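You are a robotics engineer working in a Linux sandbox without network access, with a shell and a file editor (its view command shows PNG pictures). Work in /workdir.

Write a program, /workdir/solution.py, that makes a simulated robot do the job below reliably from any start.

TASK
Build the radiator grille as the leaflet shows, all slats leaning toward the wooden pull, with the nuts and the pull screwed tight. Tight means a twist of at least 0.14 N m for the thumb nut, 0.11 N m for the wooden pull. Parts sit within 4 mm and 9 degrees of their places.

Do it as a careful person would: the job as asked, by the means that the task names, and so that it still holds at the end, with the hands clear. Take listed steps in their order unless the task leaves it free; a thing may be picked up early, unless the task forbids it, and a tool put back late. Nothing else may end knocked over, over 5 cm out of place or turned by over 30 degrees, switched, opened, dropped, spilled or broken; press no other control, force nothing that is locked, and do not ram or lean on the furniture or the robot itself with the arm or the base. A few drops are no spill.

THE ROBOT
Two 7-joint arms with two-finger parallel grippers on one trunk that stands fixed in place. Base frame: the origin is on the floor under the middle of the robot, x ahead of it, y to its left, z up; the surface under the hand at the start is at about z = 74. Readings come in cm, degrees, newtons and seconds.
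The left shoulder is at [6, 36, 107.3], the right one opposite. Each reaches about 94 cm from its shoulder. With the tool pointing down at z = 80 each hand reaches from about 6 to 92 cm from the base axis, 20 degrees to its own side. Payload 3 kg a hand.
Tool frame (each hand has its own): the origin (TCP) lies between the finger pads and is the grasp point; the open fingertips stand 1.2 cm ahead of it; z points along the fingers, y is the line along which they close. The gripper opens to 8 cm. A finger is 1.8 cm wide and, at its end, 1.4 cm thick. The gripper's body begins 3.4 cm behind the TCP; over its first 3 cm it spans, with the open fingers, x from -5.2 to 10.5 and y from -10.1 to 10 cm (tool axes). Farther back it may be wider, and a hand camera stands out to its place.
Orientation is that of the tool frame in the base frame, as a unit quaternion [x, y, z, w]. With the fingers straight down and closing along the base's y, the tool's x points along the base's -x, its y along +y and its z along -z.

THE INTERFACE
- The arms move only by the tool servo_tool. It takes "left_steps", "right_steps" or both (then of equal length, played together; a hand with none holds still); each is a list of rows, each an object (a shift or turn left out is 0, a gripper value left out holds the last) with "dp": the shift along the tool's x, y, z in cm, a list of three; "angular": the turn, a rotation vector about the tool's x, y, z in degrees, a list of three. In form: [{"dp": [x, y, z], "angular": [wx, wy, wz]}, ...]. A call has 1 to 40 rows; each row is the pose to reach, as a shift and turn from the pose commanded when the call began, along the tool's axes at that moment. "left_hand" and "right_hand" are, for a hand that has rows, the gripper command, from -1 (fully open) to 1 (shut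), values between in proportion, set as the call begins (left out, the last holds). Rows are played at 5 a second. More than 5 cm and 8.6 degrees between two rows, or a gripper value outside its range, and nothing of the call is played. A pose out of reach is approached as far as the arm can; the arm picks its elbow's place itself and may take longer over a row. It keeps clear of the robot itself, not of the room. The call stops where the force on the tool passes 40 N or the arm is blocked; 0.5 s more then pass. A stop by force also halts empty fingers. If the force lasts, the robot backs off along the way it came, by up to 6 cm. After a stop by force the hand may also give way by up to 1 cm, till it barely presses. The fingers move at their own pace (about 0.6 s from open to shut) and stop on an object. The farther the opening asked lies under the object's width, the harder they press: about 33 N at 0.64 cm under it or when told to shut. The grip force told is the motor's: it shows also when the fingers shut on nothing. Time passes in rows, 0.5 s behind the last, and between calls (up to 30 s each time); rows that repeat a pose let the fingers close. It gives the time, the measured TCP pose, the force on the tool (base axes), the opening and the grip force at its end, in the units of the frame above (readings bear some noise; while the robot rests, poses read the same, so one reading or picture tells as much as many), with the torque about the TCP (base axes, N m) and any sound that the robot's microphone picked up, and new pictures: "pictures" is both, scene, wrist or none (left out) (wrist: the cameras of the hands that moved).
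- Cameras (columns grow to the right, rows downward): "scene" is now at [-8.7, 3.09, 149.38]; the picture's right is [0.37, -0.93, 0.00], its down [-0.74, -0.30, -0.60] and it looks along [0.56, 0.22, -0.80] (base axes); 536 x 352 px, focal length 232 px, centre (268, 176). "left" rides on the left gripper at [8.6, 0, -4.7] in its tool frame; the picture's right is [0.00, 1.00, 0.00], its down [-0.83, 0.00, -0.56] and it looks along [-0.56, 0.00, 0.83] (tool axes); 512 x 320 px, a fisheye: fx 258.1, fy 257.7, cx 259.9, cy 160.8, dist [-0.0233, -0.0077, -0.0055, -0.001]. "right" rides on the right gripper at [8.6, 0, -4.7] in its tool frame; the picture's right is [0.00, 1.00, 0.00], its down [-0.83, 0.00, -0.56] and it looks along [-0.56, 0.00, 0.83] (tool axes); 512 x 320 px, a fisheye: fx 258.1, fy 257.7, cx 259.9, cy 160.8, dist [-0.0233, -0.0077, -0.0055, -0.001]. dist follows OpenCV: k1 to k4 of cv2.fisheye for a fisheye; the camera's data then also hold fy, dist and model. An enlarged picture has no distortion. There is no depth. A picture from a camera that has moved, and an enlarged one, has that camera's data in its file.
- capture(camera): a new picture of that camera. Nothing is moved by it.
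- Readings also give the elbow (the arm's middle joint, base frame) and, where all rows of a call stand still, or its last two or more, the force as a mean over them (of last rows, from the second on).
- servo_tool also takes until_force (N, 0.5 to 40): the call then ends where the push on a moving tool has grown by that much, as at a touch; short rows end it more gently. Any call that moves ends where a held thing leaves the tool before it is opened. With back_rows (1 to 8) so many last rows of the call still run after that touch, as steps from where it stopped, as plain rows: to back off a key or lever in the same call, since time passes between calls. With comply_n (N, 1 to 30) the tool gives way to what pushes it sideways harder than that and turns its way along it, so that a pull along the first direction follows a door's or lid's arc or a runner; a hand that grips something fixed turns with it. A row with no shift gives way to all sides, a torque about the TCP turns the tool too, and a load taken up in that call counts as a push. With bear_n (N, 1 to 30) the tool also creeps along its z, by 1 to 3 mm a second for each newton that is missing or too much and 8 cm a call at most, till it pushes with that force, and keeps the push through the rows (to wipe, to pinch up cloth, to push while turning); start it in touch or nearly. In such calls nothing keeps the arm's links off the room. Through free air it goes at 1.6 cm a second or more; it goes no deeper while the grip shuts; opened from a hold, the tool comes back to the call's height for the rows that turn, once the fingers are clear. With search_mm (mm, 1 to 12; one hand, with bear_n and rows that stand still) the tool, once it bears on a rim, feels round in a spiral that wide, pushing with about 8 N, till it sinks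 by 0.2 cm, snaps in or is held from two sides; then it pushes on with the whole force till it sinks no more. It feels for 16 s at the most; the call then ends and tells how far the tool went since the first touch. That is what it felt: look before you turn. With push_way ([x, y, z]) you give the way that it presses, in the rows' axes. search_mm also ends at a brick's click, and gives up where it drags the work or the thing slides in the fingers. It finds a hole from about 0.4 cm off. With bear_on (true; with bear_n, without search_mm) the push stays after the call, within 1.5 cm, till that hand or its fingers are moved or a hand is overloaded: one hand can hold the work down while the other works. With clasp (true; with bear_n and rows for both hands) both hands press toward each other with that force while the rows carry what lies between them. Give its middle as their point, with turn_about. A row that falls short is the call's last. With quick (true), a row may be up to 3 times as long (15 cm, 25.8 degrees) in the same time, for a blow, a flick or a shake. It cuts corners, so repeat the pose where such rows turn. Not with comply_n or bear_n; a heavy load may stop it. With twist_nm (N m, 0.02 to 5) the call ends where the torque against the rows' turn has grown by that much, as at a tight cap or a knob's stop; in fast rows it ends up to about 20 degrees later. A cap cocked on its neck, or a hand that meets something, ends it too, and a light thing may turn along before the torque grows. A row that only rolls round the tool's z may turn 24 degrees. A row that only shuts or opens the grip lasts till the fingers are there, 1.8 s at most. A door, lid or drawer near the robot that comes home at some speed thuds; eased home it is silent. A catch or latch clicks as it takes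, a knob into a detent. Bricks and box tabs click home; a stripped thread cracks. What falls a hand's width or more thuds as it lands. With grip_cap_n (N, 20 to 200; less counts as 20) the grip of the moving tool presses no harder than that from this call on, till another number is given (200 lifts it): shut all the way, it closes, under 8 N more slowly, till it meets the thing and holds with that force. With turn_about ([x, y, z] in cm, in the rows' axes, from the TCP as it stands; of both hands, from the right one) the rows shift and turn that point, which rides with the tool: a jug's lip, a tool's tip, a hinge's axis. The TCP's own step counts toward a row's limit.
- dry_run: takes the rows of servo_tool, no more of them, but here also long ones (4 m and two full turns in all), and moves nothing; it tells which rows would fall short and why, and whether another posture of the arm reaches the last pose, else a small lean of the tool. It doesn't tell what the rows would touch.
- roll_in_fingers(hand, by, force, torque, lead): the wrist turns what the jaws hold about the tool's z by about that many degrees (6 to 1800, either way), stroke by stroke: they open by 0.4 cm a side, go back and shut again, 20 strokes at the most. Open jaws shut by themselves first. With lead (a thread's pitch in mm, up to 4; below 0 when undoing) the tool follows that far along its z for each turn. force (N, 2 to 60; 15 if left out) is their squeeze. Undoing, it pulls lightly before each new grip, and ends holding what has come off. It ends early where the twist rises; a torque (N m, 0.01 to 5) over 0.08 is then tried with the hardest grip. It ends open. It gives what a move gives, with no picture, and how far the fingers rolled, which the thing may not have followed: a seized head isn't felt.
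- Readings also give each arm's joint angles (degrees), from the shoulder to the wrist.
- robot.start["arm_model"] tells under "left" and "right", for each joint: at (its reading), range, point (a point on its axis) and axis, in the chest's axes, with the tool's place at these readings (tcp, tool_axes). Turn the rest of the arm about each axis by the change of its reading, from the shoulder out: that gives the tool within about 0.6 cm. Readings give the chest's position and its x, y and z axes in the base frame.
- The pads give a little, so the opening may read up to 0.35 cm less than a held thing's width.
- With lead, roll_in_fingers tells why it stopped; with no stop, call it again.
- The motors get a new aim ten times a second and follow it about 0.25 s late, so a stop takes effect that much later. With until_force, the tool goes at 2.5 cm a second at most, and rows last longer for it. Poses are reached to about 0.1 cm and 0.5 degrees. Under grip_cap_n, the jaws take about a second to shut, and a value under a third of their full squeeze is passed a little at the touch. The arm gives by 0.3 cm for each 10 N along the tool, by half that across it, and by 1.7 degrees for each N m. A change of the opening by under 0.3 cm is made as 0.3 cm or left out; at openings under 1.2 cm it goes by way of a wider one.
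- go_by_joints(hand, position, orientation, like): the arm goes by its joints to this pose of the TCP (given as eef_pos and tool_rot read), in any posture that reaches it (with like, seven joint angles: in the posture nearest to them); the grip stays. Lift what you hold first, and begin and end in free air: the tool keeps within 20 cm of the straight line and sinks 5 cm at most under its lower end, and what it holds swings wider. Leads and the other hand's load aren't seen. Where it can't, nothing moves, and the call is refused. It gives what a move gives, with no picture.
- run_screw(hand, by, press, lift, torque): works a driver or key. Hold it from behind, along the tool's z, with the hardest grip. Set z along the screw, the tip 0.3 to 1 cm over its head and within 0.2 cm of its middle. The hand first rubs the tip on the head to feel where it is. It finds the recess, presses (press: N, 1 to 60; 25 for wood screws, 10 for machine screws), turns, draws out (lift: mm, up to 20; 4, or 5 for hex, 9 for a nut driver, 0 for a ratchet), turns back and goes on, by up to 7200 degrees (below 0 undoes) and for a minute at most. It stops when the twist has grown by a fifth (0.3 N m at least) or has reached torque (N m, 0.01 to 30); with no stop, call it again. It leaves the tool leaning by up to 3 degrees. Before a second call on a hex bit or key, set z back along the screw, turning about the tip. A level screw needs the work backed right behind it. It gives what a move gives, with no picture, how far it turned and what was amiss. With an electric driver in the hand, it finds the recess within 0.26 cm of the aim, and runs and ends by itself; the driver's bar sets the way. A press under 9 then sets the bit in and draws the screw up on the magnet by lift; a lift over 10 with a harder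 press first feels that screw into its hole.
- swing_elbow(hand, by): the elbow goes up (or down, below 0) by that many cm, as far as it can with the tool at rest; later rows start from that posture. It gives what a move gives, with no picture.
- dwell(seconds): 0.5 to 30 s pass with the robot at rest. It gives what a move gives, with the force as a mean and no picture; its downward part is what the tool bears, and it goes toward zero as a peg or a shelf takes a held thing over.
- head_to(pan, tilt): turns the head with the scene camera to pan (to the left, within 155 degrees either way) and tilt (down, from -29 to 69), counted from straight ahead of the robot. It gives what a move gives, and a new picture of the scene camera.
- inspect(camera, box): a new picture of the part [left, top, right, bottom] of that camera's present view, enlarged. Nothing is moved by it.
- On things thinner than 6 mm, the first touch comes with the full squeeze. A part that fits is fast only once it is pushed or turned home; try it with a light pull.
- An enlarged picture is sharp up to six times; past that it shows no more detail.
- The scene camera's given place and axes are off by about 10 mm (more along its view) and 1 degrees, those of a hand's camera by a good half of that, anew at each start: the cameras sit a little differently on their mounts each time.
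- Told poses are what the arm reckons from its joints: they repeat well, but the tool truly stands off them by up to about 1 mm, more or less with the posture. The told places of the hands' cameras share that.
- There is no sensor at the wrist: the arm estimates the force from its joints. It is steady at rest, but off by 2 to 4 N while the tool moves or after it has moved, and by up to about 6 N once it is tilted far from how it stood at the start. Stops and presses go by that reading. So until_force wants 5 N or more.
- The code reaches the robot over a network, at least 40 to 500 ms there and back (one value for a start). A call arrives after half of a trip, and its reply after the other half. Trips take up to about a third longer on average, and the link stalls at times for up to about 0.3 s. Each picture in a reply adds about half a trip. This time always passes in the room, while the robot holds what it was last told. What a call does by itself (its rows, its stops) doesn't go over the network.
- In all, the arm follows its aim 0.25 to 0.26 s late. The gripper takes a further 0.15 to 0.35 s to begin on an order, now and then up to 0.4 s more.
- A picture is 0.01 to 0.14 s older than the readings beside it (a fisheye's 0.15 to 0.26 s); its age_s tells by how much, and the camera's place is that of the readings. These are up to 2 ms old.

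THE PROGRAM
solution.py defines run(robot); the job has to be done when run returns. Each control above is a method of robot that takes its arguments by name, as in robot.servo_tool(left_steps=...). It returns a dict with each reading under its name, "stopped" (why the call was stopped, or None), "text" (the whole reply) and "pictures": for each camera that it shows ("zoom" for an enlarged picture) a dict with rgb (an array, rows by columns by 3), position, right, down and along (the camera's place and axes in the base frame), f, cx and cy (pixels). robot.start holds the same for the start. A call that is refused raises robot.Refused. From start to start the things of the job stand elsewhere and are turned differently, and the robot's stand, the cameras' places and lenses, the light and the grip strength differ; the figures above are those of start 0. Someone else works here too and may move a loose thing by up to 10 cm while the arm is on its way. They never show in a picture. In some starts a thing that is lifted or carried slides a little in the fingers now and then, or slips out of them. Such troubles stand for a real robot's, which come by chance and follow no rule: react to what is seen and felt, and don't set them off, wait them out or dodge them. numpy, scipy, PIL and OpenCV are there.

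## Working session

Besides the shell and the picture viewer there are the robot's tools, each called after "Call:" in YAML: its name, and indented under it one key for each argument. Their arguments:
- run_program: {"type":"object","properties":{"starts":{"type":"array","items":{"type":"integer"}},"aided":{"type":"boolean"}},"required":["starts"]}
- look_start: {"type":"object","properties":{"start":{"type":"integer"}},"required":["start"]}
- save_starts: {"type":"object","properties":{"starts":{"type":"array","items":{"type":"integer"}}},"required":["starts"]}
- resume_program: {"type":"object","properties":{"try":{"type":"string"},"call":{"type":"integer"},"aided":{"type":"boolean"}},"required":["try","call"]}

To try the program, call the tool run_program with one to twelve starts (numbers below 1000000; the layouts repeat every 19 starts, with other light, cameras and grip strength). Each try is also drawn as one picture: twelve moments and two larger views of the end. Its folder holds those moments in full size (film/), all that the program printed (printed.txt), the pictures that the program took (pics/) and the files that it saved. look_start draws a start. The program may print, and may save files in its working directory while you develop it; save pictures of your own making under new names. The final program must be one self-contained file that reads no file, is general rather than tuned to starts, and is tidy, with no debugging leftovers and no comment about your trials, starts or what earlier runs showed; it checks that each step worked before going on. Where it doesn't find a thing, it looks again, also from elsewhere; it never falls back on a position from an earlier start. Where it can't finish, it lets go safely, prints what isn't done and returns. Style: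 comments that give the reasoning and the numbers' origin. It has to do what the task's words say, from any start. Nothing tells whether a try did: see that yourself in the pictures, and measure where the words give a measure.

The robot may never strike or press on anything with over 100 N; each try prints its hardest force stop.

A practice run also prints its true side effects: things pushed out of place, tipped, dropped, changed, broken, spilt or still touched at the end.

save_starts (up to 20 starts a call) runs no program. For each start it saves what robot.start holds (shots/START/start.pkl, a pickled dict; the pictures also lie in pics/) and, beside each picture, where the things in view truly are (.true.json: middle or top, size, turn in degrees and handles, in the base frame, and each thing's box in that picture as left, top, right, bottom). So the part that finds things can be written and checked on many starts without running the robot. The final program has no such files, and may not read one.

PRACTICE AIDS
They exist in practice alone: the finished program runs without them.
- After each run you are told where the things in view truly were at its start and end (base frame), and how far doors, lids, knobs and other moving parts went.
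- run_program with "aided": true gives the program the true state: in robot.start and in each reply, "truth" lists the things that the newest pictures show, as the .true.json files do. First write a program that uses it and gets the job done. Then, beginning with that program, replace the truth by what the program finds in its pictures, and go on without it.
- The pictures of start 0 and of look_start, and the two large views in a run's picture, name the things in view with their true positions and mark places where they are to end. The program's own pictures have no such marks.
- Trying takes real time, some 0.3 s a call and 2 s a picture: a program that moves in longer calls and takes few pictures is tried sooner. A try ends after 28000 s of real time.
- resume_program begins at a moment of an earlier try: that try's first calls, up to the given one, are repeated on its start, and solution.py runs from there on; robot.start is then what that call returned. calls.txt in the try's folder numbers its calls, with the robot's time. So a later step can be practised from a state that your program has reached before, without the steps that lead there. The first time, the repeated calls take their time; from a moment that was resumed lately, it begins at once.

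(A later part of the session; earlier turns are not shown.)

```bash
cd /workdir/dev; cat src/20_vision.py src/25_find.py
```

```text
# ----------------------------------------------------------------------------------------------
# Pictures, and fitting shapes to their edges
# ----------------------------------------------------------------------------------------------

class Mount:
    """How a camera truly sits against its told place. It is learnt from the pictures of each run."""

    def __init__(self, shift_cm, turn_degrees):
        self.pose = self.anchor = Pose()
        self.spread = np.r_[shift_cm * np.array([1, 1, 2.5]), [np.radians(turn_degrees)] * 3]  # more along its view
        self.bench_tint = None  # the bench top's colour in this camera, which carries its colour cast

    def step(self, step):
        self.pose = self.pose.stepped(step)


class View:
    """A picture with its camera's data; blockers are the robot's own parts that stand in it."""

    def __init__(self, picture, mount, blockers=()):
        self.rgb = picture["rgb"].astype(np.float32)
        axes = np.column_stack([picture["right"], picture["down"], picture["along"]])
        self.told = Pose(picture["position"], Rotation.from_matrix(axes).as_matrix())
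        self.focal = np.array([picture["f"], picture.get("fy", picture["f"])])
        self.centre = np.array([picture["cx"], picture["cy"]])
        self.fisheye = picture.get("dist")
        self.mount, self.blockers = mount, list(blockers)

    @property
    def pose(self):
        return self.told @ self.mount.pose

    def project(self, points):
        """Pixel places (column, row); points behind the camera come out far off the picture."""
        local = self.pose.local(points)
        across, depth = local[..., :2], local[..., 2:]
        if self.fisheye is None:
            plane = across / np.maximum(depth, 1e-3)
        else:
            radius = np.linalg.norm(across, axis=-1, keepdims=True) + 1e-9
            angle = np.minimum(np.arctan2(radius, depth), 1.3)
            bend = 1 + sum(k * angle ** (2 * n + 2) for n, k in enumerate(self.fisheye))
            plane = across / radius * angle * bend
        return plane * self.focal + self.centre - PIXEL_CENTRE

    def holds(self, pixels, margin=3):
        size = np.array(self.rgb.shape[1::-1])
        inside = ((pixels >= margin) & (pixels <= size - 1 - margin)).all(-1)
        if self.fisheye is not None:  # the lens's image circle ends about 57 degrees off its axis
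            inside &= np.linalg.norm((pixels - self.centre) / self.focal, axis=-1) < 0.94
        return inside

    def clear_of(self, points, things=()):
        """Which points are hidden neither by the robot nor by the given things."""
        clear, eye = np.ones(len(points), bool), self.pose.p
        for thing in [*things, *self.blockers]:
            if clear.any():
                clear[clear] = ~thing.hides(points[clear], eye)
        return clear

    def sees(self, points, things=()):
        seen = self.holds(self.project(points))
        seen[seen] = self.clear_of(points[seen], things)
        return seen

    def colours(self, pixels):
        """Colours at an array (rows, columns, 2) of pixel places."""
        return cv2.remap(self.rgb, pixels.astype(np.float32), None, cv2.INTER_LINEAR,
                         borderMode=cv2.BORDER_REPLICATE)

    def pixels_per_cm(self, point):
        return self.focal[0] / np.linalg.norm(point - self.pose.p)


class Edges:
    """The samples of a thing's edges that one view can see; with whole, all those that face its camera."""

    def __init__(self, view, thing, others, whole=False):
        shape, pose = thing.shape, thing.pose
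        to_eye = pose.local(view.pose.p) - shape.points
        facing = np.einsum("nfk,nk->nf", shape.faces, to_eye)
        keep = facing[:, 0] * facing[:, 1] <= 0
        keep &= np.abs((unit(to_eye) * shape.tangents).sum(1)) < 0.97  # edges seen end on have no direction
        points = pose.at(shape.points[keep])
        keep[keep] = ~thing.hides(points, view.pose.p) if whole else view.sees(points, [thing, *others])
        self.view, self.thing = view, thing
        self.points, self.tangents = shape.points[keep], shape.tangents[keep]

    def in_picture(self):
        """Pixel places, the edges' normals there, and how far a sample crosses its edge per cm of shift."""
        points = self.thing.pose.at(self.points)
        pixels = self.view.project(points)
        slopes = np.stack([(self.view.project(points + 1e-3 * axis) - pixels) / 1e-3 for axis in (X, Y, Z)], -1)
        along = unit(np.einsum("nij,nj->ni", slopes, self.tangents @ self.thing.pose.R.T))
        normals = np.c_[-along[:, 1], along[:, 0]]
        return pixels, normals, np.einsum("ni,nij->nj", normals, slopes)

    def contrast(self, pixels, normals, offsets):
        """Edge strength along each normal, relative to the local brightness, so that shade doesn't matter."""
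        along = np.c_[normals[:, 1], -normals[:, 0]]
        steps = np.r_[offsets[0] - 1, offsets[0] - 0.5, offsets, offsets[-1] + 0.5, offsets[-1] + 1]
        places = pixels[:, None] + steps[None, :, None] * normals[:, None]
        colours = sum(self.view.colours(places + k * along[:, None]) for k in (-2, -1, 0, 1, 2)) / 5
        change = colours[:, 4:] + colours[:, 3:-1] - colours[:, 1:-3] - colours[:, :-4]
        level = uniform_filter1d(colours.mean(2), 13, axis=1)[:, 2:-2]
        return np.linalg.norm(change, axis=2) / (level + 15)

    def measure(self, reach_cm):
        """For each sample: pixels from the model's edge to the picture's, its weight, and in_picture's slopes."""
        pixels, normals, slopes = self.in_picture()
        reach = np.maximum(reach_cm * np.linalg.norm(slopes, axis=1), 2.0)
        half = min(np.ceil(reach.max()), 60)
        offsets = np.arange(-half, half + 0.25, 0.5)
        strength = self.contrast(pixels, normals, offsets)
        peak = np.zeros_like(strength)
        middle = strength[:, 1:-1]
        peak[:, 1:-1] = middle * ((middle >= strength[:, :-2]) & (middle > strength[:, 2:]))
        nearness = np.clip(1 - (offsets / reach[:, None]) ** 2, 0, None)
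        best = (peak / (peak + 0.5) * nearness).argmax(1).clip(1, len(offsets) - 2)
        rows = np.arange(len(best))
        before, top, after = (strength[rows, best + k] for k in (-1, 0, 1))
        gap = offsets[best] + 0.25 * (before - after) / np.minimum(before - 2 * top + after, -1e-6)
        found = peak[rows, best] * (nearness[rows, best] > 0)
        return np.where(found > 0, gap, 0), np.clip((found - EDGE_FAINT) / EDGE_CLEAR, 0, 1), slopes


PIXEL_CENTRE = 0.5   # the cameras' cx and cy count from a pixel's corner, arrays from its middle
EDGE_FAINT = 0.08    # edge strength that grain alone reaches
EDGE_CLEAR = 0.25    # this much more, and an edge counts in full

# How far a fit may move a thing along and about three axes (cm, radians); 0 keeps that freedom fixed.
FIXED = np.zeros(6)
ON_TABLE = np.array([3, 3, 0, 0, 0, 0.3])
LEVEL = np.array([3, 3, 1, 0, 0, 0.3])
FREE = np.array([3, 3, 3, 0.3, 0.3, 0.3])
# How far from the model's edges (cm) a fit looks for the picture's, round by round.
FINE = (0.35, 0.25, 0.15, 0.1, 0.1)
ROUGH = (0.8, 0.6, 0.4, 0.3, 0.2, 0.15, 0.1)
WIDE = (2.0, 1.5, 1.2, *ROUGH)


class Group:
    """Things that a fit moves as one, along and about the axes of a pivot (or the base's, at the first thing).

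    Riders are moved along, but their edges don't count.
    """

    def __init__(self, things, spread, pivot=None, riders=()):
        self.things, self.spread = things, spread
        self.pose = self.anchor = pivot or Pose(things[0].pose.p)
        self.places = {thing: self.pose.inverse() @ thing.pose for thing in [*things, *riders]}

    def step(self, step):
        self.pose = self.pose.stepped(step)
        for thing, place in self.places.items():
            thing.pose = self.pose @ place

    def put(self, pose):
        self.pose = self.anchor = pose
        self.step(np.zeros(6))


def fit(views, groups, others=(), mounts=(), reaches=FINE, unseen=0.0):
    """Moves groups of things, and camera mounts, till the shapes' edges lie on those in the pictures.

    Each round looks for edges within one of the reaches and solves a robust least-squares problem.
    Returns, for each group, the share of its visible edge samples that have an edge where they should
    (or unseen, where next to nothing of it is in view).
    """
    movers = [*groups, *mounts]
    things = list(dict.fromkeys([*(thing for group in groups for thing in group.things), *others]))
    prior = 1 / np.maximum(np.concatenate([mover.spread for mover in movers]), 1e-7) ** 2
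    for round_, reach in enumerate(reaches):
        if round_ % 3 == 0:  # what hides what changes little from round to round
            all_edges = [(k, Edges(view, thing, [other for other in things if other is not thing]))
                         for view in views for k, group in enumerate(groups) for thing in group.things]
        rows, gaps, weights, scales, owners = [], [], [], [], []
        for k, edges in all_edges:
            if len(edges.points) < 3:
                continue
            gap, weight, slopes = edges.measure(reach)
            row, view, points = np.zeros((len(gap), len(prior))), edges.view, edges.thing.pose.at(edges.points)
            for mover, axes, sign in ((groups[k], groups[k].pose, 1), (view.mount, view.pose, -1)):
                if mover in movers:
                    own, column = slopes @ axes.R, 6 * movers.index(mover)
                    row[:, column:column + 6] = sign * np.c_[own, np.cross(axes.local(points), own)]
            # Gaps are judged in cm at the thing, but never finer than the pixels allow.
            per_cm = np.maximum(np.linalg.norm(slopes, axis=1), 1e-6)
            sigma = np.hypot(0.02 * per_cm, 0.4)
            rows.append(row / sigma[:, None])
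            gaps.append(gap / sigma)
            weights.append(weight)
            scales.append(np.maximum(reach * per_cm / 4, 0.6) / sigma)
            owners.append(np.full(len(gap), k))
        if not rows:
            return [unseen] * len(groups)
        rows, gaps, weights, scales, owners = map(np.concatenate, (rows, gaps, weights, scales, owners))
        moved = np.concatenate([mover.anchor.step_to(mover.pose) for mover in movers])
        step = np.zeros(len(prior))
        for widen in (3, 2, 1, 1, 1):
            # Neighbouring samples share their errors, so about ten of them count as one against the prior.
            w = 0.1 * weights / (1 + ((gaps - rows @ step) / (scales * widen)) ** 2) ** 2
            step = np.linalg.solve(rows.T @ (rows * w[:, None]) + np.diag(prior), rows.T @ (w * gaps) - prior * moved)
        for k, mover in enumerate(movers):
            mover.step(step[6 * k:6 * k + 6])
    hit = (weights > 0.2) * (np.abs(gaps - rows @ step) < 2.2)
    return [hit[owners == k].mean() if (owners == k).sum() >= 12 else unseen for k in range(len(groups))]


def best_fit(views, thing, guesses, spread, others, pivot=None):
    """Fits a thing from several guesses, the likeliest first, and leaves it at the best. Returns its share.

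    From one guess alone, a fit may settle with one of the shape's edges on another of the thing's.
    """
    results = []
    for guess in guesses:
        thing.pose = guess
        share, = fit(views, [Group([thing], spread, pivot)], others, reaches=ROUGH)
        results.append((-share - (0 if results else 0.02), share, thing.pose))
        if share > 0.97:
            break
    _, share, thing.pose = least(results)
    return share


def align(views, sightings, group):
    """First guess of a camera's mount: it has to bring each view's own sighting of a thing to one true place."""
    mount, thing = views[0].mount, group.things[0]
    corners = np.vstack(thing.shape.corners)[::16]
    wanted = [view.project(pose.at(corners)) for view, pose in zip(views, sightings)]
    spread = np.r_[mount.spread, group.spread]

    def misses(scaled):
        mount.pose, group.pose = mount.anchor, group.anchor
        mount.step((scaled * spread)[:6])
        group.step((scaled * spread)[6:])
        shown = [view.project(thing.pose.at(corners)) - pixels for view, pixels in zip(views, wanted)]
        return np.r_[np.ravel(shown) / 3, scaled]

    misses(least_squares(misses, np.zeros(12), loss="soft_l1").x)


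# ----------------------------------------------------------------------------------------------
# Finding things
# ----------------------------------------------------------------------------------------------

def tint(colours):
    """Log brightness, redness and yellowness. The last two hardly change with light and shade."""
    red, green, blue = np.moveaxis(np.log(colours + 4), -1, 0)
    return np.stack([(red + green + blue) / 3, red - green, green - blue], -1)


def around(point, reach):
    return point[:2] - reach, point[:2] + reach


class Map:
    """Pictures from one place, laid out on a level plane: what lies in that plane shows in its true size."""

    def __init__(self, views, height, area, cell=0.25):
        (x0, y0), (x1, y1) = area
        self.cell, self.corner, self.eye = cell, np.array([x0, y0, height]), views[0].pose.p
        xs, ys = np.meshgrid(np.arange(x0, x1, self.cell), np.arange(y0, y1, self.cell))
        self.points = np.dstack([xs, ys, np.full(xs.shape, height)])
        colours, self.seen = np.zeros(self.points.shape, np.float32), np.zeros(xs.shape, bool)
        for view in sorted(views, key=lambda view: view.focal[0]):  # the sharpest view goes on top
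            pixels = view.project(self.points)
            inside = view.holds(pixels)
            colours[inside] = view.colours(pixels)[inside]
            self.seen |= inside
        coarse = self.points[::4, ::4]
        blocked = ~views[0].clear_of(coarse.reshape(-1, 3)).reshape(coarse.shape[:2])
        self.seen &= ~np.kron(blocked, np.ones((4, 4), bool))[:xs.shape[0], :xs.shape[1]]
        self.colours = cv2.GaussianBlur(colours, (0, 0), 0.6)
        self.tint = tint(self.colours)
        mount = views[0].mount
        if mount.bench_tint is None:  # in a camera's first, wide look, the bench is the commonest colour
            tints = self.tint[self.seen][::7]
            cells, counts = np.unique((tints[:, 1:] * 10).round(), axis=0, return_counts=True)
            near = np.abs(tints[:, 1:] * 10 - cells[counts.argmax()]).max(1) < 1
            mount.bench_tint = np.median(tints[near], axis=0)
        self.tint = (self.tint - mount.bench_tint).astype(np.float32) * self.seen[..., None]
        self.bare = self.seen & (np.abs(self.tint[..., 1]) < 0.14) & (np.abs(self.tint[..., 2]) < 0.35)

    def cells(self, points):
        """Column and row at which points in space show."""
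        points = np.asarray(points, float)
        stretch = (self.eye[2] - self.corner[2]) / np.maximum(self.eye[2] - points[..., 2:], 1.0)
        return (self.eye + (points - self.eye) * stretch - self.corner)[..., :2] / self.cell

    def cover(self, things, margin=0.0):
        """The cells in which these things show."""
        mask = np.zeros(self.seen.shape, np.uint8)
        for thing in things:
            for corners in thing.shape.corners:
                hull = cv2.convexHull((self.cells(thing.pose.at(corners)) * 16).clip(-1e6, 1e6).astype(np.int32))
                cv2.fillConvexPoly(mask, hull, 1, shift=4)
        brush = np.ones((2 * round(abs(margin) / self.cell) + 1,) * 2)
        return (cv2.dilate if margin > 0 else cv2.erode)(mask, brush) > 0

    def like(self, name):
        """How well each cell's colour suits a kind of part, from 0 to 1."""
        low, high = np.array(TINTS[name], np.float32).T
        return (1 - np.maximum(low - self.tint, self.tint - high).max(2) / 0.1).clip(0, 1) * self.seen

    def rectangles(self, length, width, like, around, count):
        """The best places (score, x, y, yaw) for a rectangle with edges, like inside it and around round it."""
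        cell, (rows, columns) = self.cell, self.seen.shape
        half = np.array([length, width]) / 2 / cell
        box = tuple(max(1, 2 * round(h - 0.5) + 1) for h in half)
        ring = tuple(size + 8 for size in box)
        layers = np.dstack([self.tint * (1, 2, 1), like, around, self.seen]).astype(np.float32)
        used = np.argwhere(like > 0.5)[:, ::-1]
        found = []
        for yaw in np.arange(0, 180, 180 if length == width else min(15, 70 / length)) if len(used) else ():
            R = turn(Z, -yaw)[:2, :2]
            low, high = (used @ R.T).min(0) - 8, (used @ R.T).max(0) + 8
            size = tuple((high - low).astype(int))
            shades, rest = (cv2.warpAffine(layers[..., k:k + 3], np.c_[R, -low], size) for k in (0, 3))
            inside = cv2.blur(rest[..., 0], box)
            score = inside * (cv2.blur(rest[..., 1], ring) * np.prod(ring) - cv2.blur(rest[..., 1], box) * np.prod(box))
            score /= np.prod(ring) - np.prod(box)
            whole = cv2.erode(rest[..., 2], np.ones((3, 3)))
            for axis, weight in ((0, 0.5), (1, 1.0)):  # the ends, then the long sides
                slope = cv2.Sobel(shades, -1, 1 - axis, axis)
                edge = np.minimum(np.sqrt(cv2.transform(slope * slope, np.ones((1, 3)))) / 1.6, 1) * whole
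                edge = cv2.blur(edge, (box[0], 1) if axis else (1, box[1]))
                shift = max(1, round(half[axis]))
                one, other = np.roll(edge, shift, 1 - axis), np.roll(edge, -shift, 1 - axis)
                score += inside * weight * (np.minimum(one, other) * 0.7 + np.maximum(one, other) * 0.3)
            peaks = np.argwhere((score >= cv2.dilate(score, np.ones((5, box[0] // 2 | 1)))) & (inside > 0.45))
            for row, column in peaks[np.argsort(-score[tuple(peaks.T)])[:count]]:
                found.append((score[row, column], *(self.corner[:2] + (low + (column, row)) @ R * cell), yaw))
        best = []
        for place in sorted(found, reverse=True):
            offsets = [flat(x, y, 0, yaw).local((*place[1:3], 0)) for _, x, y, yaw in best]
            if all(abs(u) > length / 2 or abs(v) > max(width / 2, 1) for u, v, _ in offsets) and len(best) < count:
                best.append(place)
        return best


# Ranges of (brightness, redness, yellowness) against the bench top, as sampled from pictures of the kit.
TINTS = {"frame": [(-3, 3), (0.6, 2.0), (0.3, 2.0)], "strip": [(-3, 3), (0.54, 2.0), (0.25, 2.0)],
         "rail": [(-3, 3), (0.3, 0.6), (0.0, 0.55)], "slat": [(-3, 3), (0.13, 0.42), (-0.2, 0.45)],
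         "nut": [(-3, 3), (0.3, 0.75), (0.45, 2.0)], "pull": [(-3, 0.1), (0.36, 1.5), (-0.2, 0.45)],
         "leaflet": [(0, 3), (0.22, 0.5), (-0.4, 0.03)]}

# The ways a part can rest: the length and width of what shows from above, that face's height over the
# bench, and the part's pose against the middle of its footprint.
LYING_PULL = Pose((-PULL_HEIGHT / 2, 0, PULL_PROFILE[0][0]), turn(Y, 90 - PULL_SLOPE))
RESTS = {
    "frame": [(29.4, 11.0, FRAME_BED, Pose())],  # its window
    "rail": [(35, 2.2, 3.0, Pose())],
    "strip": [(35, 2.2, STRIP_REST + STRIP_HEIGHT, Pose((0, 0, STRIP_REST)))],
    "slat": [(17, 0.5, SLAT_REST + SLAT_HEIGHT, Pose((0, 0, SLAT_REST)))],
    "nut": [(2.0, 2.0, 0.8, Pose())],
    "pull": [(4.7, 2.4, 1.25, LYING_PULL)],
}
# What the outline from above leaves open, as shifts and turns to try: a rail's slots repeat, and rail
# and pull each have a front and a back.
DOUBTS = {"rail": [(shift, twist) for shift in (0, -SLOT_PITCH, SLOT_PITCH) for twist in (0, 180)],
          "pull": [(0, twist) for twist in (0, -20, 20, 180, 160, 200)]}
SURE = 0.45  # true sightings score above this, false ones below


def sightings(name, rests, views, area, known, count):
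    """Looks for parts of one kind in what the known things leave unexplained.

    Returns up to count things, the surest first; sureness is the share of a thing's edges that
    show times the share of its outline that has its colour.
    """
    found = []
    for length, width, height, resting in rests:
        plan = Map(views, TABLE + height, area)
        hidden = plan.cover(known, 0.25) | ~plan.seen
        like, around = np.where(hidden, 0.3, plan.like(name)), plan.bare | hidden
        inside = plan.bare * cv2.dilate(like, np.ones((61, 61))) if name == "frame" else like
        for score, x, y, yaw in plan.rectangles(length, width, inside, like if name == "frame" else around, count + 2 + count // 3):
            trials = []
            for shift, twist in DOUBTS.get(name, [(0, 0)]):
                thing = part(name, flat(x, y, TABLE, yaw + twist).moved(shift) @ resting)
                # The frame is sought before the camera's true place is known, so it may seem to be off the table.
                spread, reaches = (FREE, WIDE) if name == "frame" else (ON_TABLE, ROUGH)
                share, = fit(views, [Group([thing], spread)], known, reaches=reaches)
                outline = plan.cover([thing], -0.25)
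                shown = outline & ~hidden
                ring = plan.cover([thing], 1.0) & ~plan.cover([thing], 0.5)
                if shown.sum() >= 8:
                    thing.sureness = share * like[shown].mean() * (around[ring].mean() if length < 10 else 1)
                    thing.sureness *= min(1, 2.5 * shown.sum() / outline.sum())  # a mere sliver proves little
                    thing.score, thing.share = score, share  #DBG
                    trials.append(thing)
            found += sorted(trials, key=lambda thing: -thing.sureness)[:1]
    kept = []
    for thing in sorted(found, key=lambda thing: -thing.sureness):
        if thing.sureness > SURE and not any(overlap(thing, other) for other in kept):
            kept.append(thing)
    return kept[:count]


def overlap(a, b):
    """Whether two sightings claim the same room: the middle line of one runs through the other."""
    low, high = b.shape.bounds
    return box_distance(b.pose.local(a.pose.at(a.shape.spine)), low, high).min() < 0.3


def find_leaflets(views):
    """Large sheets of paper that stand on the bench. The foot of each is its long side toward the robot."""
    plan = Map(views, TABLE, ((45, -90), (115, 80)))
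    paper = cv2.morphologyEx((plan.like("leaflet") > 0.5).astype(np.uint8), cv2.MORPH_CLOSE, np.ones((3, 3)))
    count, labels, stats, _ = cv2.connectedComponentsWithStats(cv2.morphologyEx(paper, cv2.MORPH_OPEN, np.ones((4, 4))))
    leaflets = []
    for label in np.flatnonzero(stats[:, cv2.CC_STAT_AREA] * plan.cell ** 2 > 80)[1:]:
        hull = cv2.convexHull(plan.points[labels == label][:, :2].astype(np.float32), clockwise=True)
        corners = cv2.approxPolyDP(hull, 0.8, True)[:, 0]
        sides = np.roll(corners, -1, 0) - corners
        k = (sides[:, 1] - np.abs(sides[:, 0])).argmax()
        # If only a part of the foot shows, it is the part nearer the middle of the view.
        along = unit(sides[k])
        ends = sorted([corners[k] + 21 * along, corners[k] + sides[k] - 21 * along], key=lambda end: -abs(end[1] - 15))
        foot = flat(*ends[0], TABLE, heading(along) - 90)
        leaflets.append(part("leaflet", foot.turned(Y, LEAFLET_LEAN)))
        fit(views, [Group(leaflets[-1:], np.array([1, 1, 0, 0, 0.03, 0.05]), foot)], reaches=ROUGH)
    return leaflets


def bench_edges(views, area):
    """Where the bench top ends toward the robot (x) and on the left (y)."""
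    plan = Map(views, TABLE, area)
    top = cv2.morphologyEx(plan.bare.astype(np.uint8), cv2.MORPH_OPEN, np.ones((5, 5)))
    _, labels, stats, _ = cv2.connectedComponentsWithStats(top)
    wide = np.flatnonzero(stats[:, cv2.CC_STAT_AREA] * plan.cell ** 2 > 200)[1:]
    top = np.isin(labels, wide)
    fronts = [row[on, 0].min() for row, on in zip(plan.points, top) if on.sum() > 40]
    lefts = [column[on, 1].max() for column, on in zip(plan.points.swapaxes(0, 1), top.T) if on.sum() > 40]
    return np.median(fronts), np.percentile(lefts, 80)
```

```bash
cd /workdir/dev; cat src/27_hunt.py src/30_arm.py
```

```text
# ----------------------------------------------------------------------------------------------
# Finding a part that has fallen, and may lie any way up on anything
# ----------------------------------------------------------------------------------------------

BARS = ("rail", "strip", "slat")
HEAP = 7.5  # no fallen part reaches higher over the bench


class Clues:
    """One view laid out on the bench round a site, with the edges in it that no known thing accounts for."""

    WAYS = 12  # the directions that edges are sorted into

    def __init__(self, view, known, site, reach):
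        self.view, self.plan = view, Map([view], TABLE + 2, around(site, reach), cell=0.1)
        plan = self.plan
        self.open = cv2.erode(plan.seen.astype(np.uint8), np.ones((7, 7))) > 0
        shades = np.log(cv2.GaussianBlur(plan.colours, (0, 0), 0.5) + 30)  # the 30 keeps grain in the dark down
        dx, dy = (cv2.Sobel(shades, -1, *order) / 8 for order in ((1, 0), (0, 1)))
        doubled = ((dx + 1j * dy) ** 2).sum(2)  # with its angle doubled, a gradient adds to its opposite
        doubled = cv2.blur(doubled.real, (3, 3)) + 1j * cv2.blur(doubled.imag, (3, 3))
        strength, across = np.sqrt(np.abs(doubled)), np.angle(doubled) / 2
        rows, columns = np.indices(strength.shape, np.float32)
        edge = self.open & (strength > 0.035)
        for side in (-1, 1):
            edge &= strength >= cv2.remap(strength, columns + side * np.cos(across), rows + side * np.sin(across), 1)
        self.angle = (np.degrees(across) + 90) % 180
        drawn = np.zeros((self.WAYS, *edge.shape), np.uint8)
        for thing in known:
            edges = Edges(view, thing, [other for other in known if other is not thing])
            ends = [plan.cells(thing.pose.at(edges.points + step * edges.tangents)) for step in (-0.35, 0.35)]
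            for a, b, way in zip(*ends, self.way_of(ends[1] - ends[0])):
                for k in (-1, 0, 1):
                    cv2.line(drawn[(way + k) % self.WAYS], a.round().astype(int), b.round().astype(int), 1, 3)
        ways = np.round(self.angle / 180 * self.WAYS).astype(int) % self.WAYS
        print_ = plan.cover([thing for thing in known if thing.name == "leaflet"], 0.5)
        self.fresh = edge & (np.take_along_axis(drawn, ways[None], 0)[0] == 0) & ~print_
        # What a model's edge earns in each cell, by its direction. An edge that is accounted for may be shared.
        self.worth = np.zeros(drawn.shape, np.float32)
        for way in range(self.WAYS):
            alike = np.abs(wrap(self.angle - way * 180 / self.WAYS, 180)) < 17
            for pixels, worth in (self.fresh, 1.0), (edge, 0.5):
                distance = cv2.distanceTransform((~(pixels & alike)).astype(np.uint8), cv2.DIST_L2, 3) * plan.cell
                self.worth[way] = np.maximum(self.worth[way], worth / (1 + (distance / 0.15) ** 2))
        self.worth[:, ~self.open] = 0.3

    def way_of(self, steps):
        return np.round(np.arctan2(steps[..., 1], steps[..., 0]) / np.pi * self.WAYS).astype(int) % self.WAYS

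    def index(self, points):
        """Rows and columns for points in space; those beyond the map get its rim, which counts as unseen."""
        column, row = np.moveaxis(self.plan.cells(points).round().clip(0, np.array(self.open.shape[::-1]) - 1), -1, 0)
        return row.astype(int), column.astype(int)

    def support(self, points, tangents):
        """How well the picture bears out edges through these points."""
        way = self.way_of(self.plan.cells(points + 0.1 * tangents) - self.plan.cells(points))
        return self.worth[(way, *self.index(points))]

    def lines(self, count):
        """The longest fresh straight edges, each as points along it in the map's plane."""
        points, angles = self.plan.points[self.fresh], self.angle[self.fresh]
        normals = np.array([turn(Z, angle)[:, 1] for angle in range(180)])
        offsets = (points - points.mean(0)) @ normals.T if len(points) else np.zeros((0, 180))
        alike = np.abs(wrap(angles[:, None] - np.arange(180), 180)) < 6
        for _ in range(count):
            votes = np.histogram2d(np.nonzero(alike)[1], offsets[alike], (np.arange(181), np.arange(-50, 50, 0.1)))[0]
            votes = uniform_filter1d(votes, 2)
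            if votes.max() < 15:  # the votes of an edge 3 cm long
                break
            angle, place = np.unravel_index(votes.argmax(), votes.shape)
            on = alike[:, angle] & (np.abs(offsets[:, angle] + 50 - 0.1 * place) < 0.15)
            alike[on] = False
            middle, along = points[on].mean(0), np.linalg.svd(points[on] - points[on].mean(0), full_matrices=False)[2][0]
            yield middle + np.outer(np.percentile((points[on] - middle) @ along, np.linspace(12, 88, 8)), along)


def bar_guesses(name, clues):
    """Poses for a bar such that one of its long edges is one of the fresh lines, and all views show the others."""
    low, high = SHAPES[name].bounds
    _, width, height = (high - low) / 2
    section = np.array([(width, height), (-width, height), (-width, -height), (width, -height)])
    guesses = []
    for clue in clues[:2]:
        eye = clue.plan.eye
        for line in clue.lines(12):
            # The line's two ends are somewhere on their rays; the bar is rolled about it by any angle.
            heights = np.array([(a, b) for a, b in product(np.arange(0, HEAP, 0.2), repeat=2)
                                if abs(a - b) < 0.4 * np.linalg.norm(line[0] - line[-1])]) + TABLE
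            ends = eye + (line[[0, -1]] - eye) * ((eye[2] - heights) / (eye[2] - line[0, 2]))[..., None]
            along = unit(ends[:, 1] - ends[:, 0])
            shares = np.linalg.norm(line - line[0], axis=1) / np.linalg.norm(line[-1] - line[0])
            samples = ends[:, :1] + shares[:, None] * (ends[:, 1:] - ends[:, :1])
            worth = sum(other.support(samples, along[:, None]).mean(1) for other in clues)
            keep = np.argsort(-worth)[:40]
            samples, along = samples[keep], along[keep]
            side = unit(np.cross(Z, along))
            level = np.stack([along, side, np.cross(along, side)], -1)
            options = []
            for roll, first in product(range(0, 180, 10), range(4)):
                R = level @ turn(X, roll)
                edges = samples[:, None] + ((section - section[first]) @ R[..., 1:].swapaxes(1, 2))[:, :, None]
                total, count = 0, 0
                for other in clues:
                    facing = ((other.plan.eye - edges[:, :, 4]) @ R[..., 1:] * section > 0).any(-1)
                    total += (other.support(edges, along[:, None, None]).mean(2) * facing).sum(1)
                    count += facing.sum(1)
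                worth = total / count - (edges[..., 2].min((1, 2)) < TABLE - 0.3)
                k = worth.argmax()
                options.append((-worth[k], Pose(edges[k].mean((0, 1)), R[k])))
            guesses.append(least(options))
    # A rail shows which way up and round it lies only by its slots.
    turns = product((0, 180), repeat=2) if name == "rail" else [(0, 0)]
    shifts = np.outer(np.arange(-0.9, 0.9, 0.01) * high[0], X)
    return [(pose.turned(X, a).turned(Z, b).moved(z=-height), shifts @ pose.R.T)
            for a, b in turns for _, pose in sorted(guesses, key=lambda guess: guess[0])[:5]]


def round_guesses(name, clues):
    """Poses for a nut or the pull where all views show its colour and fresh edges."""
    ground = clues[0].plan.points[::4, ::4] * (1, 1, 0)
    points = ground + (TABLE + np.arange(0.7, HEAP, 0.4))[:, None, None, None] * Z
    worth = 0
    for clue in clues:
        colour, edges = (cv2.GaussianBlur(layer.astype(np.float32), (0, 0), spread / clue.plan.cell)
                         for layer, spread in ((clue.plan.like(name), 0.5), (clue.fresh, 0.9)))
        worth += np.where(clue.open, np.sqrt(colour * np.minimum(edges / 0.1, 1)), 0.25)[clue.index(points)]
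    peaks = np.argwhere(worth >= maximum_filter(worth, 7))
    spots = points[tuple(peaks[np.argsort(-worth[tuple(peaks.T)])[:4]].T)]
    tips = [(0, 0), *product((30, 60), range(0, 360, 45)), *product([90], range(0, 180, 20))] if name == "nut" else [
        (0, 0), (180, 0), *product((55, 90 - PULL_SLOPE, 120), range(0, 360, 24))]
    shifts = np.array(list(product(np.arange(-1, 1.1, 0.2), repeat=3)))
    return [(flat(*spot, yaw).turned(Y, tip).moved(z=-SHAPES[name].bounds[1][2] / 2), shifts)
            for spot in spots for tip, yaw in tips]


def squared(thing):
    """The nearest rotation at which a part lies plainly on a face; a bar may still slope along its length."""
    R = thing.pose.R
    if thing.name in BARS:
        return R @ turn(X, -wrap(np.degrees(np.arctan2(R[2, 1], R[2, 2])), 90))
    tip = np.degrees(np.arccos(R[2, 2].clip(-1, 1)))
    tip = min((0, 90 - PULL_SLOPE * (thing.name == "pull"), 180), key=lambda plain: abs(plain - tip))
    return turn(Z, heading(R[:, 2])) @ turn(Y, tip)


def polish(views, thing, known):
    """Fits a fallen part closely, and returns its share."""
    centre = thing.shape.middle
    middle, R = thing.pose.at(centre), thing.pose.R
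    rotations = [squared(thing), R, *(R @ turn(X, roll) for roll in (-15, 15) if thing.name in BARS)]
    guesses = [Pose(middle, R).moved(*-centre) for R in rotations]
    share = best_fit(views, thing, guesses, FREE / 2, known, Pose(middle))
    plain = Pose(thing.pose.at(centre), squared(thing)).moved(*-centre)
    if plain.apart(thing.pose)[1] < 14:  # pictures tell the roll to about 10 degrees, and a part seldom leans by less
        thing.pose, spread = plain, np.array([1, 1, 1, 0, 0.1 * (thing.name in BARS), 0.1])
        fit(views, [Group([thing], spread, flat(*plain.at(centre), plain.yaw))], known)
    return share


def fallen(name, clues, known):
    """The likeliest sightings of a part of this kind, the surest first."""
    views, trials = [clue.view for clue in clues], []
    for pose, shifts in (bar_guesses if name in BARS else round_guesses)(name, clues):
        thing, worth = part(name, pose), 0
        for clue in clues:
            edges = Edges(clue.view, thing, [], whole=True)
            some = slice(None, None, len(edges.points) // 90 + 1)
            worth += clue.support(pose.at(edges.points[some]) + shifts[:, None], edges.tangents[some] @ pose.R.T).mean(1)
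        worth -= 9 * (pose.at(np.vstack(thing.shape.corners))[:, 2].min() + shifts[:, 2] < TABLE - 0.4)
        trials.append((-worth.max() / len(clues), pose.shifted(shifts[worth.argmax()])))
    found = []
    for w, pose in sorted(trials, key=lambda trial: trial[0])[:4]:
        thing = part(name, pose)
        share = polish(views, thing, known)
        all_edges = [Edges(view, thing, known) for view in views]
        worth = np.concatenate([[0], *(clue.support(thing.pose.at(edges.points), edges.tangents @ thing.pose.R.T)
                                       for clue, edges in zip(clues, all_edges))]).mean()
        shown = [clue.plan.cover([thing], -0.15) & clue.open for clue in clues]
        colour = np.concatenate([[0], *(clue.plan.like(name)[mask] for clue, mask in zip(clues, shown))]).mean()
        thing.dbg = np.array([-w, share, worth, colour])  #DBG
        thing.sureness = share * worth * colour ** 0.5
        found.append(thing)
    return sorted(found, key=lambda thing: -thing.sureness)

# ----------------------------------------------------------------------------------------------
# Kinematics. The robot keeps its arms off itself but not off the room, so postures are chosen here.
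# ----------------------------------------------------------------------------------------------

def spins(axis, degrees):
    """Rotation matrices about one axis for an array of angles."""
    K, angles = np.cross(np.eye(3), axis), np.radians(degrees)[..., None, None]
    return np.eye(3) + np.sin(angles) * K + (1 - np.cos(angles)) * (K @ K)


def apply(R, v):
    return np.einsum("...ij,...j->...i", R, v)


def angle_about(axis, a, b):
    """The turn about an axis that carries a round to b."""
    return np.degrees(np.arctan2(np.cross(a, b) @ axis, (a * b).sum(-1) - (a @ axis) * (b @ axis)))


def two_turns(outer, inner, a, b, branch):
    """The turns about two axes at right angles that carry a to b; NaN where there are none."""
    on_outer, on_inner = b @ outer, a @ inner
    across = branch * np.sqrt((b * b).sum(-1) - on_outer ** 2 - on_inner ** 2)
    between = np.outer(on_outer, outer) + np.outer(on_inner, inner) + np.outer(across, np.cross(outer, inner))
    return angle_about(outer, between, b), angle_about(inner, a, between)


class Chain:
    """An arm's joints, from robot.start["arm_model"]."""

    # Balls that cover the hand, in the tool's axes: fingers, both ends of the body, camera, flange.
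    HAND = np.array([(0, 3, -1.5, 3.5), (0, -3, -1.5, 3.5), (-1, 6.5, -7, 5), (-1, -6.5, -7, 5),
                     (8.6, 0, -5.5, 2.7), (0, 0, -13.5, 6.5)])
    RADII = np.r_[7, 7, 7, 7, 6.5, 6.5, 6.5, 6.5, 5, 5, 6, HAND[:, 3]]
    ARM, ELBOW = slice(0, 11), slice(3, 8)  # which of the balls cover what

    def __init__(self, start, side):
        model, chest = start["arm_model"][side], np.array(start["chest position"])
        self.rest, self.limits = np.array(model["at"], float), np.array(model["range"], float)
        self.points, self.axes = model["point"] + chest, unit(np.array(model["axis"], float))
        self.tool = Pose(model["tcp"] + chest, Rotation.from_matrix(np.transpose(model["tool_axes"])).as_matrix())
        self.inward = -1 if side == "left" else 1
        self.roll_sense = np.sign(self.axes[6] @ self.tool.R[:, 2])  # the arms mirror each other

    def forward(self, joints):
        """For rows of joint angles: the tool's position and rotation, and the balls that cover the arm."""
        R, p, points, axes = np.tile(np.eye(3), (len(joints), 1, 1)), np.zeros((len(joints), 3)), [], []
        for point, axis, angles in zip(self.points, self.axes, (joints - self.rest).T):
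            points.append(R @ point + p)
            axes.append(R @ axis)
            R = R @ spins(axis, angles)
            p = points[-1] - R @ point
        p, R = R @ self.tool.p + p, R @ self.tool.R
        shoulder, upper, elbow, wrist = points[1:5]
        back = axes[4] * np.sign(((elbow - wrist) * axes[4]).sum(1, keepdims=True))
        bulge = wrist + 8 * self.inward * axes[5]  # the forearm passes the wrist on the robot's side
        balls = [shoulder + 6.5 * axes[1], shoulder - 6.5 * axes[1], (shoulder + upper) / 2, upper,
                 elbow + 6 * axes[3], elbow - 6 * axes[3], wrist + 36 * back, wrist + 25 * back, bulge + 12 * back,
                 bulge, wrist, *(p + R @ ball for ball in self.HAND[:, :3])]
        return p, R, np.stack(balls, 1)

    @np.errstate(invalid="ignore")
    def postures(self, pose, margin=5):
        """All postures for a pose. With the last joint sampled, the other six follow in closed form."""
        axes, shoulder, elbow, wrist = self.axes, self.points[0], self.points[3], self.points[4]
        grids = np.meshgrid(np.arange(*self.limits[6], 2.0), (-1, 1), (-1, 1), (-1, 1))
        last, bend, wrist_branch, shoulder_branch = (grid.ravel() for grid in grids)
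        whole, undo = pose @ self.tool.inverse(), spins(axes[6], self.rest[6] - last)
        R = whole.R @ undo  # what the first six joints have to do together
        reach = whole.at(undo @ (wrist - self.points[6]) + self.points[6]) - shoulder
        lower, upper = wrist - elbow, shoulder - elbow
        cosine = (lower @ lower + upper @ upper - (reach ** 2).sum(1)) / 2 / np.sqrt((lower @ lower) * (upper @ upper))
        q4 = angle_about(axes[3], lower, upper) + bend * np.degrees(np.arccos(cosine))
        q5, q6 = two_turns(axes[4], axes[5], -apply(R.transpose(0, 2, 1), reach), spins(axes[3], -q4) @ upper - lower,
                           wrist_branch)
        R = R @ spins(axes[5], -q6) @ spins(axes[4], -q5) @ spins(axes[3], -q4)
        q1, q2 = two_turns(axes[0], axes[1], axes[2], R @ axes[2], shoulder_branch)
        q3 = angle_about(axes[2], axes[3], spins(axes[1], -q2) @ spins(axes[0], -q1) @ R @ axes[3])
        middle = self.limits.mean(1)
        joints = wrap(np.c_[q1, q2, q3, q4, q5, q6, last - self.rest[6]] + self.rest - middle) + middle
        return joints[self.margins(joints).min(1) > margin]

    def margins(self, joints):
        return np.minimum(joints - self.limits[:, 0], self.limits[:, 1] - joints)
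```

```bash
cd /workdir/dev; cat src/35_body.py
```

```text
# ----------------------------------------------------------------------------------------------
# Moving the arms and taking pictures
# ----------------------------------------------------------------------------------------------

class Trouble(Exception):
    """A step didn't work out; the message says what was seen or felt."""


TIP = 1.2          # the fingertips stand this far ahead of the TCP
PALM = 3.4         # the gripper's body begins this far behind it
CARRY = 88.0       # at this height of the TCP, hand and load pass well over everything on the bench
BENCH_TOP = TABLE + STUD_TOP  # nothing of the kit stands higher
# The head, and the columns that carry the arms.
TRUNK = Balls([(-14, 0, 150), (-14, 0, 125), *((6, y, z) for y in (-36, 36) for z in (80, 94, 107))],
              [17, 15, 9, 9, 9, 9, 9, 9])


class Room:
    """What stands round the bench. Till the bench's edges have been seen, the room is taken to be tight."""

    def __init__(self):
        self.left, self.front = 59.0, 25.0
        self.leaflets = []

    def gaps(self, centres, radii):
        # A wall runs along the bench's left edge; short of the bench, a window frame stands 8 cm out of it.
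        x, y = centres[..., 0], centres[..., 1]
        gaps = np.minimum(self.left - y, np.hypot((x - self.front + 20).clip(0), (self.left - 8 - y).clip(0)))
        for leaflet in self.leaflets:
            gaps = np.minimum(gaps, leaflet.distance(centres))
        return gaps - radii


def above(pose):
    """The pose drawn back along the tool's z to the carrying height."""
    return pose.moved(z=(CARRY - pose.p[2]) / pose.R[2, 2])


def hand_shape(opening):
    """What the hand hides from its own camera."""
    shape = Shape()
    shape.block((-3.2, 3.2), (-10, 10), (-9, -PALM))
    for side in (-1, 1):
        sections = ((TIP + 0.05, -0.05, 1.5), (-0.9, -0.05, 1.9), (-PALM, 0.6, 2.9))
        shape.solid([(x, side * (opening / 2 + y), z) for z, *ys in sections for y in ys for x in (-1.05, 1.05)])
    return shape


class Arm:
    def __init__(self, body, side):
        self.body, self.side = body, side
        self.sign = 1 if side == "left" else -1
        self.chain = Chain(body.robot.start, side)
        self.mount = Mount(0.7, 0.7)  # the description gives a good half of 10 mm and 1 degree
        self.note(body.robot.start)
        self.aim = self.pose          # the pose last commanded, from which servo rows count
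        self.told_camera = self.pose.inverse() @ View(body.robot.start["pictures"][side], self.mount).told
        self.load = self.grip = None  # the thing in the fingers, and how it was taken
        self.hold = Pose()            # its pose in the tool's axes, as last seen
        # High up before its own shoulder, the arm is out of the way of the other arm and the head's camera.
        self.home = Pose((48, 36 * self.sign, 124), DOWN)
        postures = self.chain.postures(self.home)
        self.at_home = self.balls(postures[np.abs(postures[:, [0, 2, 4, 6]]).sum(1).argmin()])

    def note(self, reply):
        readings = {key[len(self.side) + 1:]: value for key, value in reply.items() if key.startswith(self.side)}
        self.pose = Pose(readings["eef_pos"], Rotation.from_quat(readings["tool_rot"]).as_matrix())
        self.joints = np.array(readings["joint angles"], float)
        self.opening, self.force = readings["grip_width"], np.array(readings["contact_force"])

    @property
    def other(self):
        return self.body.right if self is self.body.left else self.body.left

    def balls(self, joints=None):
        return Balls(self.chain.forward((self.joints if joints is None else joints)[None])[2][0], Chain.RADII)

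    def gaps(self, joints, travelling=False):
        """For rows of joint angles, the least distance from the arm and its load to anything else."""
        p, R, centres = self.chain.forward(joints)
        centres, radii = centres[:, 2:], Chain.RADII[2:]  # the shoulder's two balls stay where they are
        hand = len(radii) - len(Chain.HAND)
        if self.load is not None:
            ends = np.vstack(self.load.shape.corners)
            line = self.hold.at(np.linspace(ends.min(0), ends.max(0), 5))
            centres = np.concatenate([centres, p[:, None] + line @ R.transpose(0, 2, 1)], 1)
            radii = np.r_[radii, [1.5] * len(line)]
        other = self.other.balls() if travelling else self.other.at_home
        gaps = np.minimum(self.body.room.gaps(centres, radii), other.gaps(centres, radii))
        gaps[:, 2:] = np.minimum(gaps[:, 2:], TRUNK.gaps(centres[:, 2:], radii[2:]))
        # Down at the work, the hand's own way is checked part by part (Bench.clearance).
        high = slice(None if travelling else hand)
        gaps[:, high] = np.minimum(gaps[:, high], (centres[..., 2] - radii - BENCH_TOP)[:, high])
        return gaps[:, high].min(1) if travelling else np.minimum(gaps[:, high].min(1), gaps[:, hand:].min(1) + 3)

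    def plan(self, poses, start=None):
        """The best posture for the first of some poses that the tool is to pass on straight lines, and its cost."""
        later, later_costs = None, None
        for pose in reversed(poses):
            joints = self.chain.postures(pose)
            if not len(joints):
                return None, np.inf
            # Near a joint's end the servo swings the elbow about on its own, so ends are shunned;
            # an upright elbow and a plain wrist keep the arm out of the cameras' way.
            gaps = self.gaps(joints)
            costs = (((20 - self.chain.margins(joints)).clip(0) / 8) ** 2).sum(1) + ((6 - gaps).clip(0) / 2) ** 2
            costs += (joints[:, 2] / 60) ** 2 + (joints[:, 4] / 90) ** 2 + np.where(gaps < 0.5, np.inf, 0)
            if later is not None:
                costs += (later_costs + ((joints[:, None] - later) ** 2).sum(2) / 40 ** 2).min(1)
            later, later_costs = joints, costs
        costs = costs / len(poses) + (0 if start is None else np.linalg.norm(joints - start, axis=1) / 150)
        return joints[costs.argmin()], costs.min()

    def route(self, goal):
        """The postures to pass on the way to the goal posture: go_by_joints turns all joints evenly."""
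        def leg_gaps(a, b):
            path = a[:, None] + np.linspace(0, 1, 16)[:, None] * (b - a)[:, None]
            gaps = self.gaps(path.reshape(-1, 7), travelling=True).reshape(len(path), -1)
            # go_by_joints itself wants the tool within 20 cm of the straight line and sinking 5 cm at most.
            p = self.chain.forward(path.reshape(-1, 7))[0].reshape(len(path), -1, 3)
            swing = np.linalg.norm(p - np.linspace(p[:, 0], p[:, -1], 16, axis=1), axis=2).max(1)
            sink = np.minimum(p[:, 0, 2], p[:, -1, 2]) - p[:, :, 2].min(1)
            return np.where((swing < 17) & (sink < 4), gaps.min(1), -np.inf)

        start, goal = self.joints[None], goal[None]
        wanted = min(2.0, self.gaps(np.vstack([start, goal]), travelling=True).min() - 0.3)
        if leg_gaps(start, goal)[0] >= wanted:
            return []
        random = np.random.default_rng(0)
        for scatter in (10, 20, 35):
            vias = start + (goal - start) * random.uniform(0.2, 0.8, (150, 1)) + random.normal(0, scatter, (150, 7))
            vias = vias[self.chain.margins(vias).min(1) > 5]
            vias = vias[np.minimum(leg_gaps(np.repeat(start, len(vias), 0), vias), leg_gaps(vias, goal)) >= wanted]
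            if len(vias):
                lengths = np.linalg.norm(vias - start, axis=1) + np.linalg.norm(vias - goal, axis=1)
                return [vias[lengths.argmin()]]
        raise Trouble(f"the {self.side} arm finds no free way")

    def travel(self, pose, *then):
        """Goes by the joints to a pose in free air, in a posture that also suits the poses that follow."""
        self.rise()
        goal, cost = self.plan([pose, *then], self.joints)
        if cost == np.inf:
            raise Trouble(f"the {self.side} hand can't reach {pose.p.round()}")
        vias = self.route(goal)
        self.body.trace(self.side, "travel", pose.p, "cost", cost, np.array([*vias, goal]).round())  #DBG
        for via in vias:
            self.go(via)
        self.go(goal, pose)

    def go(self, joints, pose=None, halvings=2):
        """One leg of a route. If the robot finds no way for it, it is asked for half the way at a time."""
        if pose is None:
            (p,), (R,), _ = self.chain.forward(joints[None])
            pose = Pose(p, R)
        try:
            reply = self.body.call("go_by_joints", hand=self.side, position=pose.p.tolist(), like=joints.tolist(),
                                   orientation=Rotation.from_matrix(pose.R).as_quat().tolist())
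        except Trouble:
            log("   refused", halvings, self.joints, joints)  #DBG
            if not halvings:
                raise
            self.go((self.joints + joints) / 2, None, halvings - 1)
            return self.go(joints, pose, halvings - 1)
        self.aim = self.pose if reply["stopped"] else pose
        if reply["stopped"]:
            raise Trouble(reply["stopped"])

    def servo(self, poses, opening=None, **options):
        """Plays poses as servo rows. Returns why the call was stopped, or None."""
        steps = [self.aim.step_to(pose) for pose in poses]
        options[self.side + "_steps"] = [{"dp": s[:3].tolist(), "angular": np.degrees(s[3:]).tolist()} for s in steps]
        if opening is not None:
            options[self.side + "_hand"] = float(1 - opening / 4)
        start, way = self.aim, steps[-1][:3]
        reply = self.body.call("servo_tool", **options)
        fell_short = "approached as far" in reply["text"]
        self.aim = self.pose if reply["stopped"] or fell_short else poses[-1]
        if "on the row's line" in reply["text"]:  # after a touch, the robot's own aim stays on the line it was given
            self.aim = start.stepped(steps[-1] * (start.local(self.pose.p) @ way) / (way @ way + 1e-9))
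        self.body.trace("   servo", len(poses), self.pose.p, "err", self.pose.p - poses[-1].p, np.degrees(poses[-1].step_to(self.pose)[3:]), "F", self.force, "w", self.opening, reply[self.side + "_gripper_force"])  #DBG
        return reply["stopped"] or ("out of reach" if fell_short else None)

    def line(self, goal, pace):
        """Rows along a straight line that start and end gently, with at most pace cm or 6 degrees between two."""
        distance, angle = self.aim.apart(goal)
        count = int(np.clip(np.ceil(np.pi / 2 * max(distance / pace, angle / 6)), 2, 38))
        step = self.aim.step_to(goal)
        return [self.aim.stepped(step * (1 - np.cos(np.pi * (k + 1) / count)) / 2) for k in range(count)]

    def slide(self, goal, pace=3.0, **options):
        """A straight move through what should be free air."""
        stopped = self.servo(self.line(goal, pace), **options)
        if stopped:
            raise Trouble(stopped)

    def feel(self, goal, force, pace=0.4):
        """A slow straight move that ends at a touch. Returns how many cm short of the goal it ended."""
        self.servo(self.line(goal, pace), until_force=force)
        return self.pose.apart(goal)[0]

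    def roll(self, degrees, advance=0.0, **options):
        """Turns the tool about its z by under half a turn, at the 24 degrees a row that a pure roll may take."""
        count = int(abs(degrees) / 23.5) + 1
        shares = np.arange(1, count + 1) / count
        stopped = self.servo([self.aim.turned(Z, degrees * s).moved(z=advance * s) for s in shares], **options)
        self.body.trace("   roll", round(degrees), self.joints)  #DBG
        if stopped:
            raise Trouble(stopped)

    def roll_to(self, goal):
        """Rolls back to a pose on the tool's axis, against the way of tightening even after more than half a turn."""
        between = self.aim.inverse() @ goal
        degrees = wrap(between.yaw + 90) - 90
        parts = int(abs(degrees) / 178) + 1
        for _ in range(parts):
            self.roll(degrees / parts, between.p[2] / parts)

    def set_opening(self, opening):
        self.servo([self.aim], opening)

    def rise(self):
        """Back out to where the arm may travel."""
        if self.aim.p[2] < CARRY - 2.5:
            self.slide(above(self.aim))

    def park(self):
        if self.aim.apart(self.home)[0] > 1:
            self.travel(self.home)

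    def viewpoint(self, target, distance, yaw, pitch):
        """A pose from which the camera looks at a point, as near the wished yaw and pitch as the arm reaches."""
        camera = self.told_camera @ self.mount.pose
        choices = []
        for more_yaw, more_pitch in product((0, -20, 20, -45, 45), (0, -15, 15, -30)):
            R = turn(Z, yaw + more_yaw) @ turn(Y, pitch + more_pitch) @ DOWN
            pose = Pose(target - R @ camera.at((0, 0, distance)), R)
            pose.p[2] = max(pose.p[2], CARRY)
            choices.append((self.plan([pose])[1] + (abs(more_yaw) + abs(more_pitch)) / 15, pose))
            if choices[-1][0] < 1.5:
                break
        return least(choices)[1]

    def look(self, points=None):
        """A picture from the hand's camera; with points, enlarged round them."""
        self.body.settle()
        hands = [Thing("hand", hand_shape(arm.opening), arm.pose) for arm in self.body.arms]
        balls = self.other.balls()
        forearm = Balls(balls.centres[Chain.ARM], balls.radii[Chain.ARM])
        return self.body.picture(self.side, self.mount, [*hands, forearm], points)


class Body:
    """The robot as a whole. Every reply brings both arms' readings up to date."""

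    def __init__(self, robot):
        self.robot, self.room = robot, Room()
        self.arms = self.left, self.right = Arm(self, "left"), Arm(self, "right")
        self.mount = Mount(1.2, 1.2)  # the head's camera is off by about 10 mm and 1 degree
        self.whole = {name: View(picture, Mount(0, 0)) for name, picture in robot.start["pictures"].items()}
        self.still = True

    def trace(self, *a):  #DBG
        with open("trace.txt", "a") as f: print(round(getattr(self, "clock", 0)), *a, file=f)  #DBG
    def call(self, name, **arguments):
        self.calls = getattr(self, "calls", 0) + 1  #DBG
        try:
            reply = getattr(self.robot, name)(**arguments)
        except self.robot.Refused as refusal:
            raise Trouble(f"{name} was refused: {refusal}") from None
        for arm in self.arms:
            arm.note(reply)
            if "commanded pose is now the measured" in reply["text"]:
                arm.aim = arm.pose
            if arm.load is not None:
                arm.load.pose = arm.pose @ arm.hold
        self.still = name == "dwell"
        notes = [l for l in reply["text"].splitlines() if not l.startswith(("left_", "right_", "clock", "chest", "head", "stops so", "left joints", "right joints"))]  #DBG
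        self.clock = reply["clock"]  #DBG
        if notes: log("   [%s %.0fs]" % (name, reply["clock"]), " | ".join(notes)[:230])  #DBG
        return reply

    def settle(self):
        """A move returns while the arm still creeps by half a millimetre, and pictures are a quarter second old."""
        if not self.still:
            self.call("dwell", seconds=0.5)

    def picture(self, camera, mount, blockers, points):
        self.calls = getattr(self, "calls", 0) + 1  #DBG
        if points is None:
            return View(self.robot.capture(camera=camera)["pictures"][camera], mount, blockers)
        whole = self.whole[camera]
        if camera != "scene":
            arm = getattr(self, camera)
            whole.told = arm.pose @ arm.told_camera
        whole.mount = mount
        size = np.array(whole.rgb.shape[1::-1])
        pixels = whole.project(np.asarray(points, float)).clip(0, size)
        half = np.maximum(np.ptp(pixels, axis=0) / 2 + 2, size / 12)  # sharp up to six times
        middle = (pixels.min(0) + pixels.max(0)) / 2
        box = np.r_[(middle - half).clip(0, size), (middle + half).clip(0, size)].round().astype(int)
        return View(self.robot.inspect(camera=camera, box=box.tolist())["pictures"]["zoom"], mount, blockers)

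    def aim_head(self, pan, tilt):
        self.whole["scene"] = View(self.call("head_to", pan=pan, tilt=tilt)["pictures"]["scene"], self.mount)

    def look(self, points):
        """An enlarged picture of some points from the head's camera."""
        self.settle()
        return self.picture("scene", self.mount, [arm.balls() for arm in self.arms], points)
```

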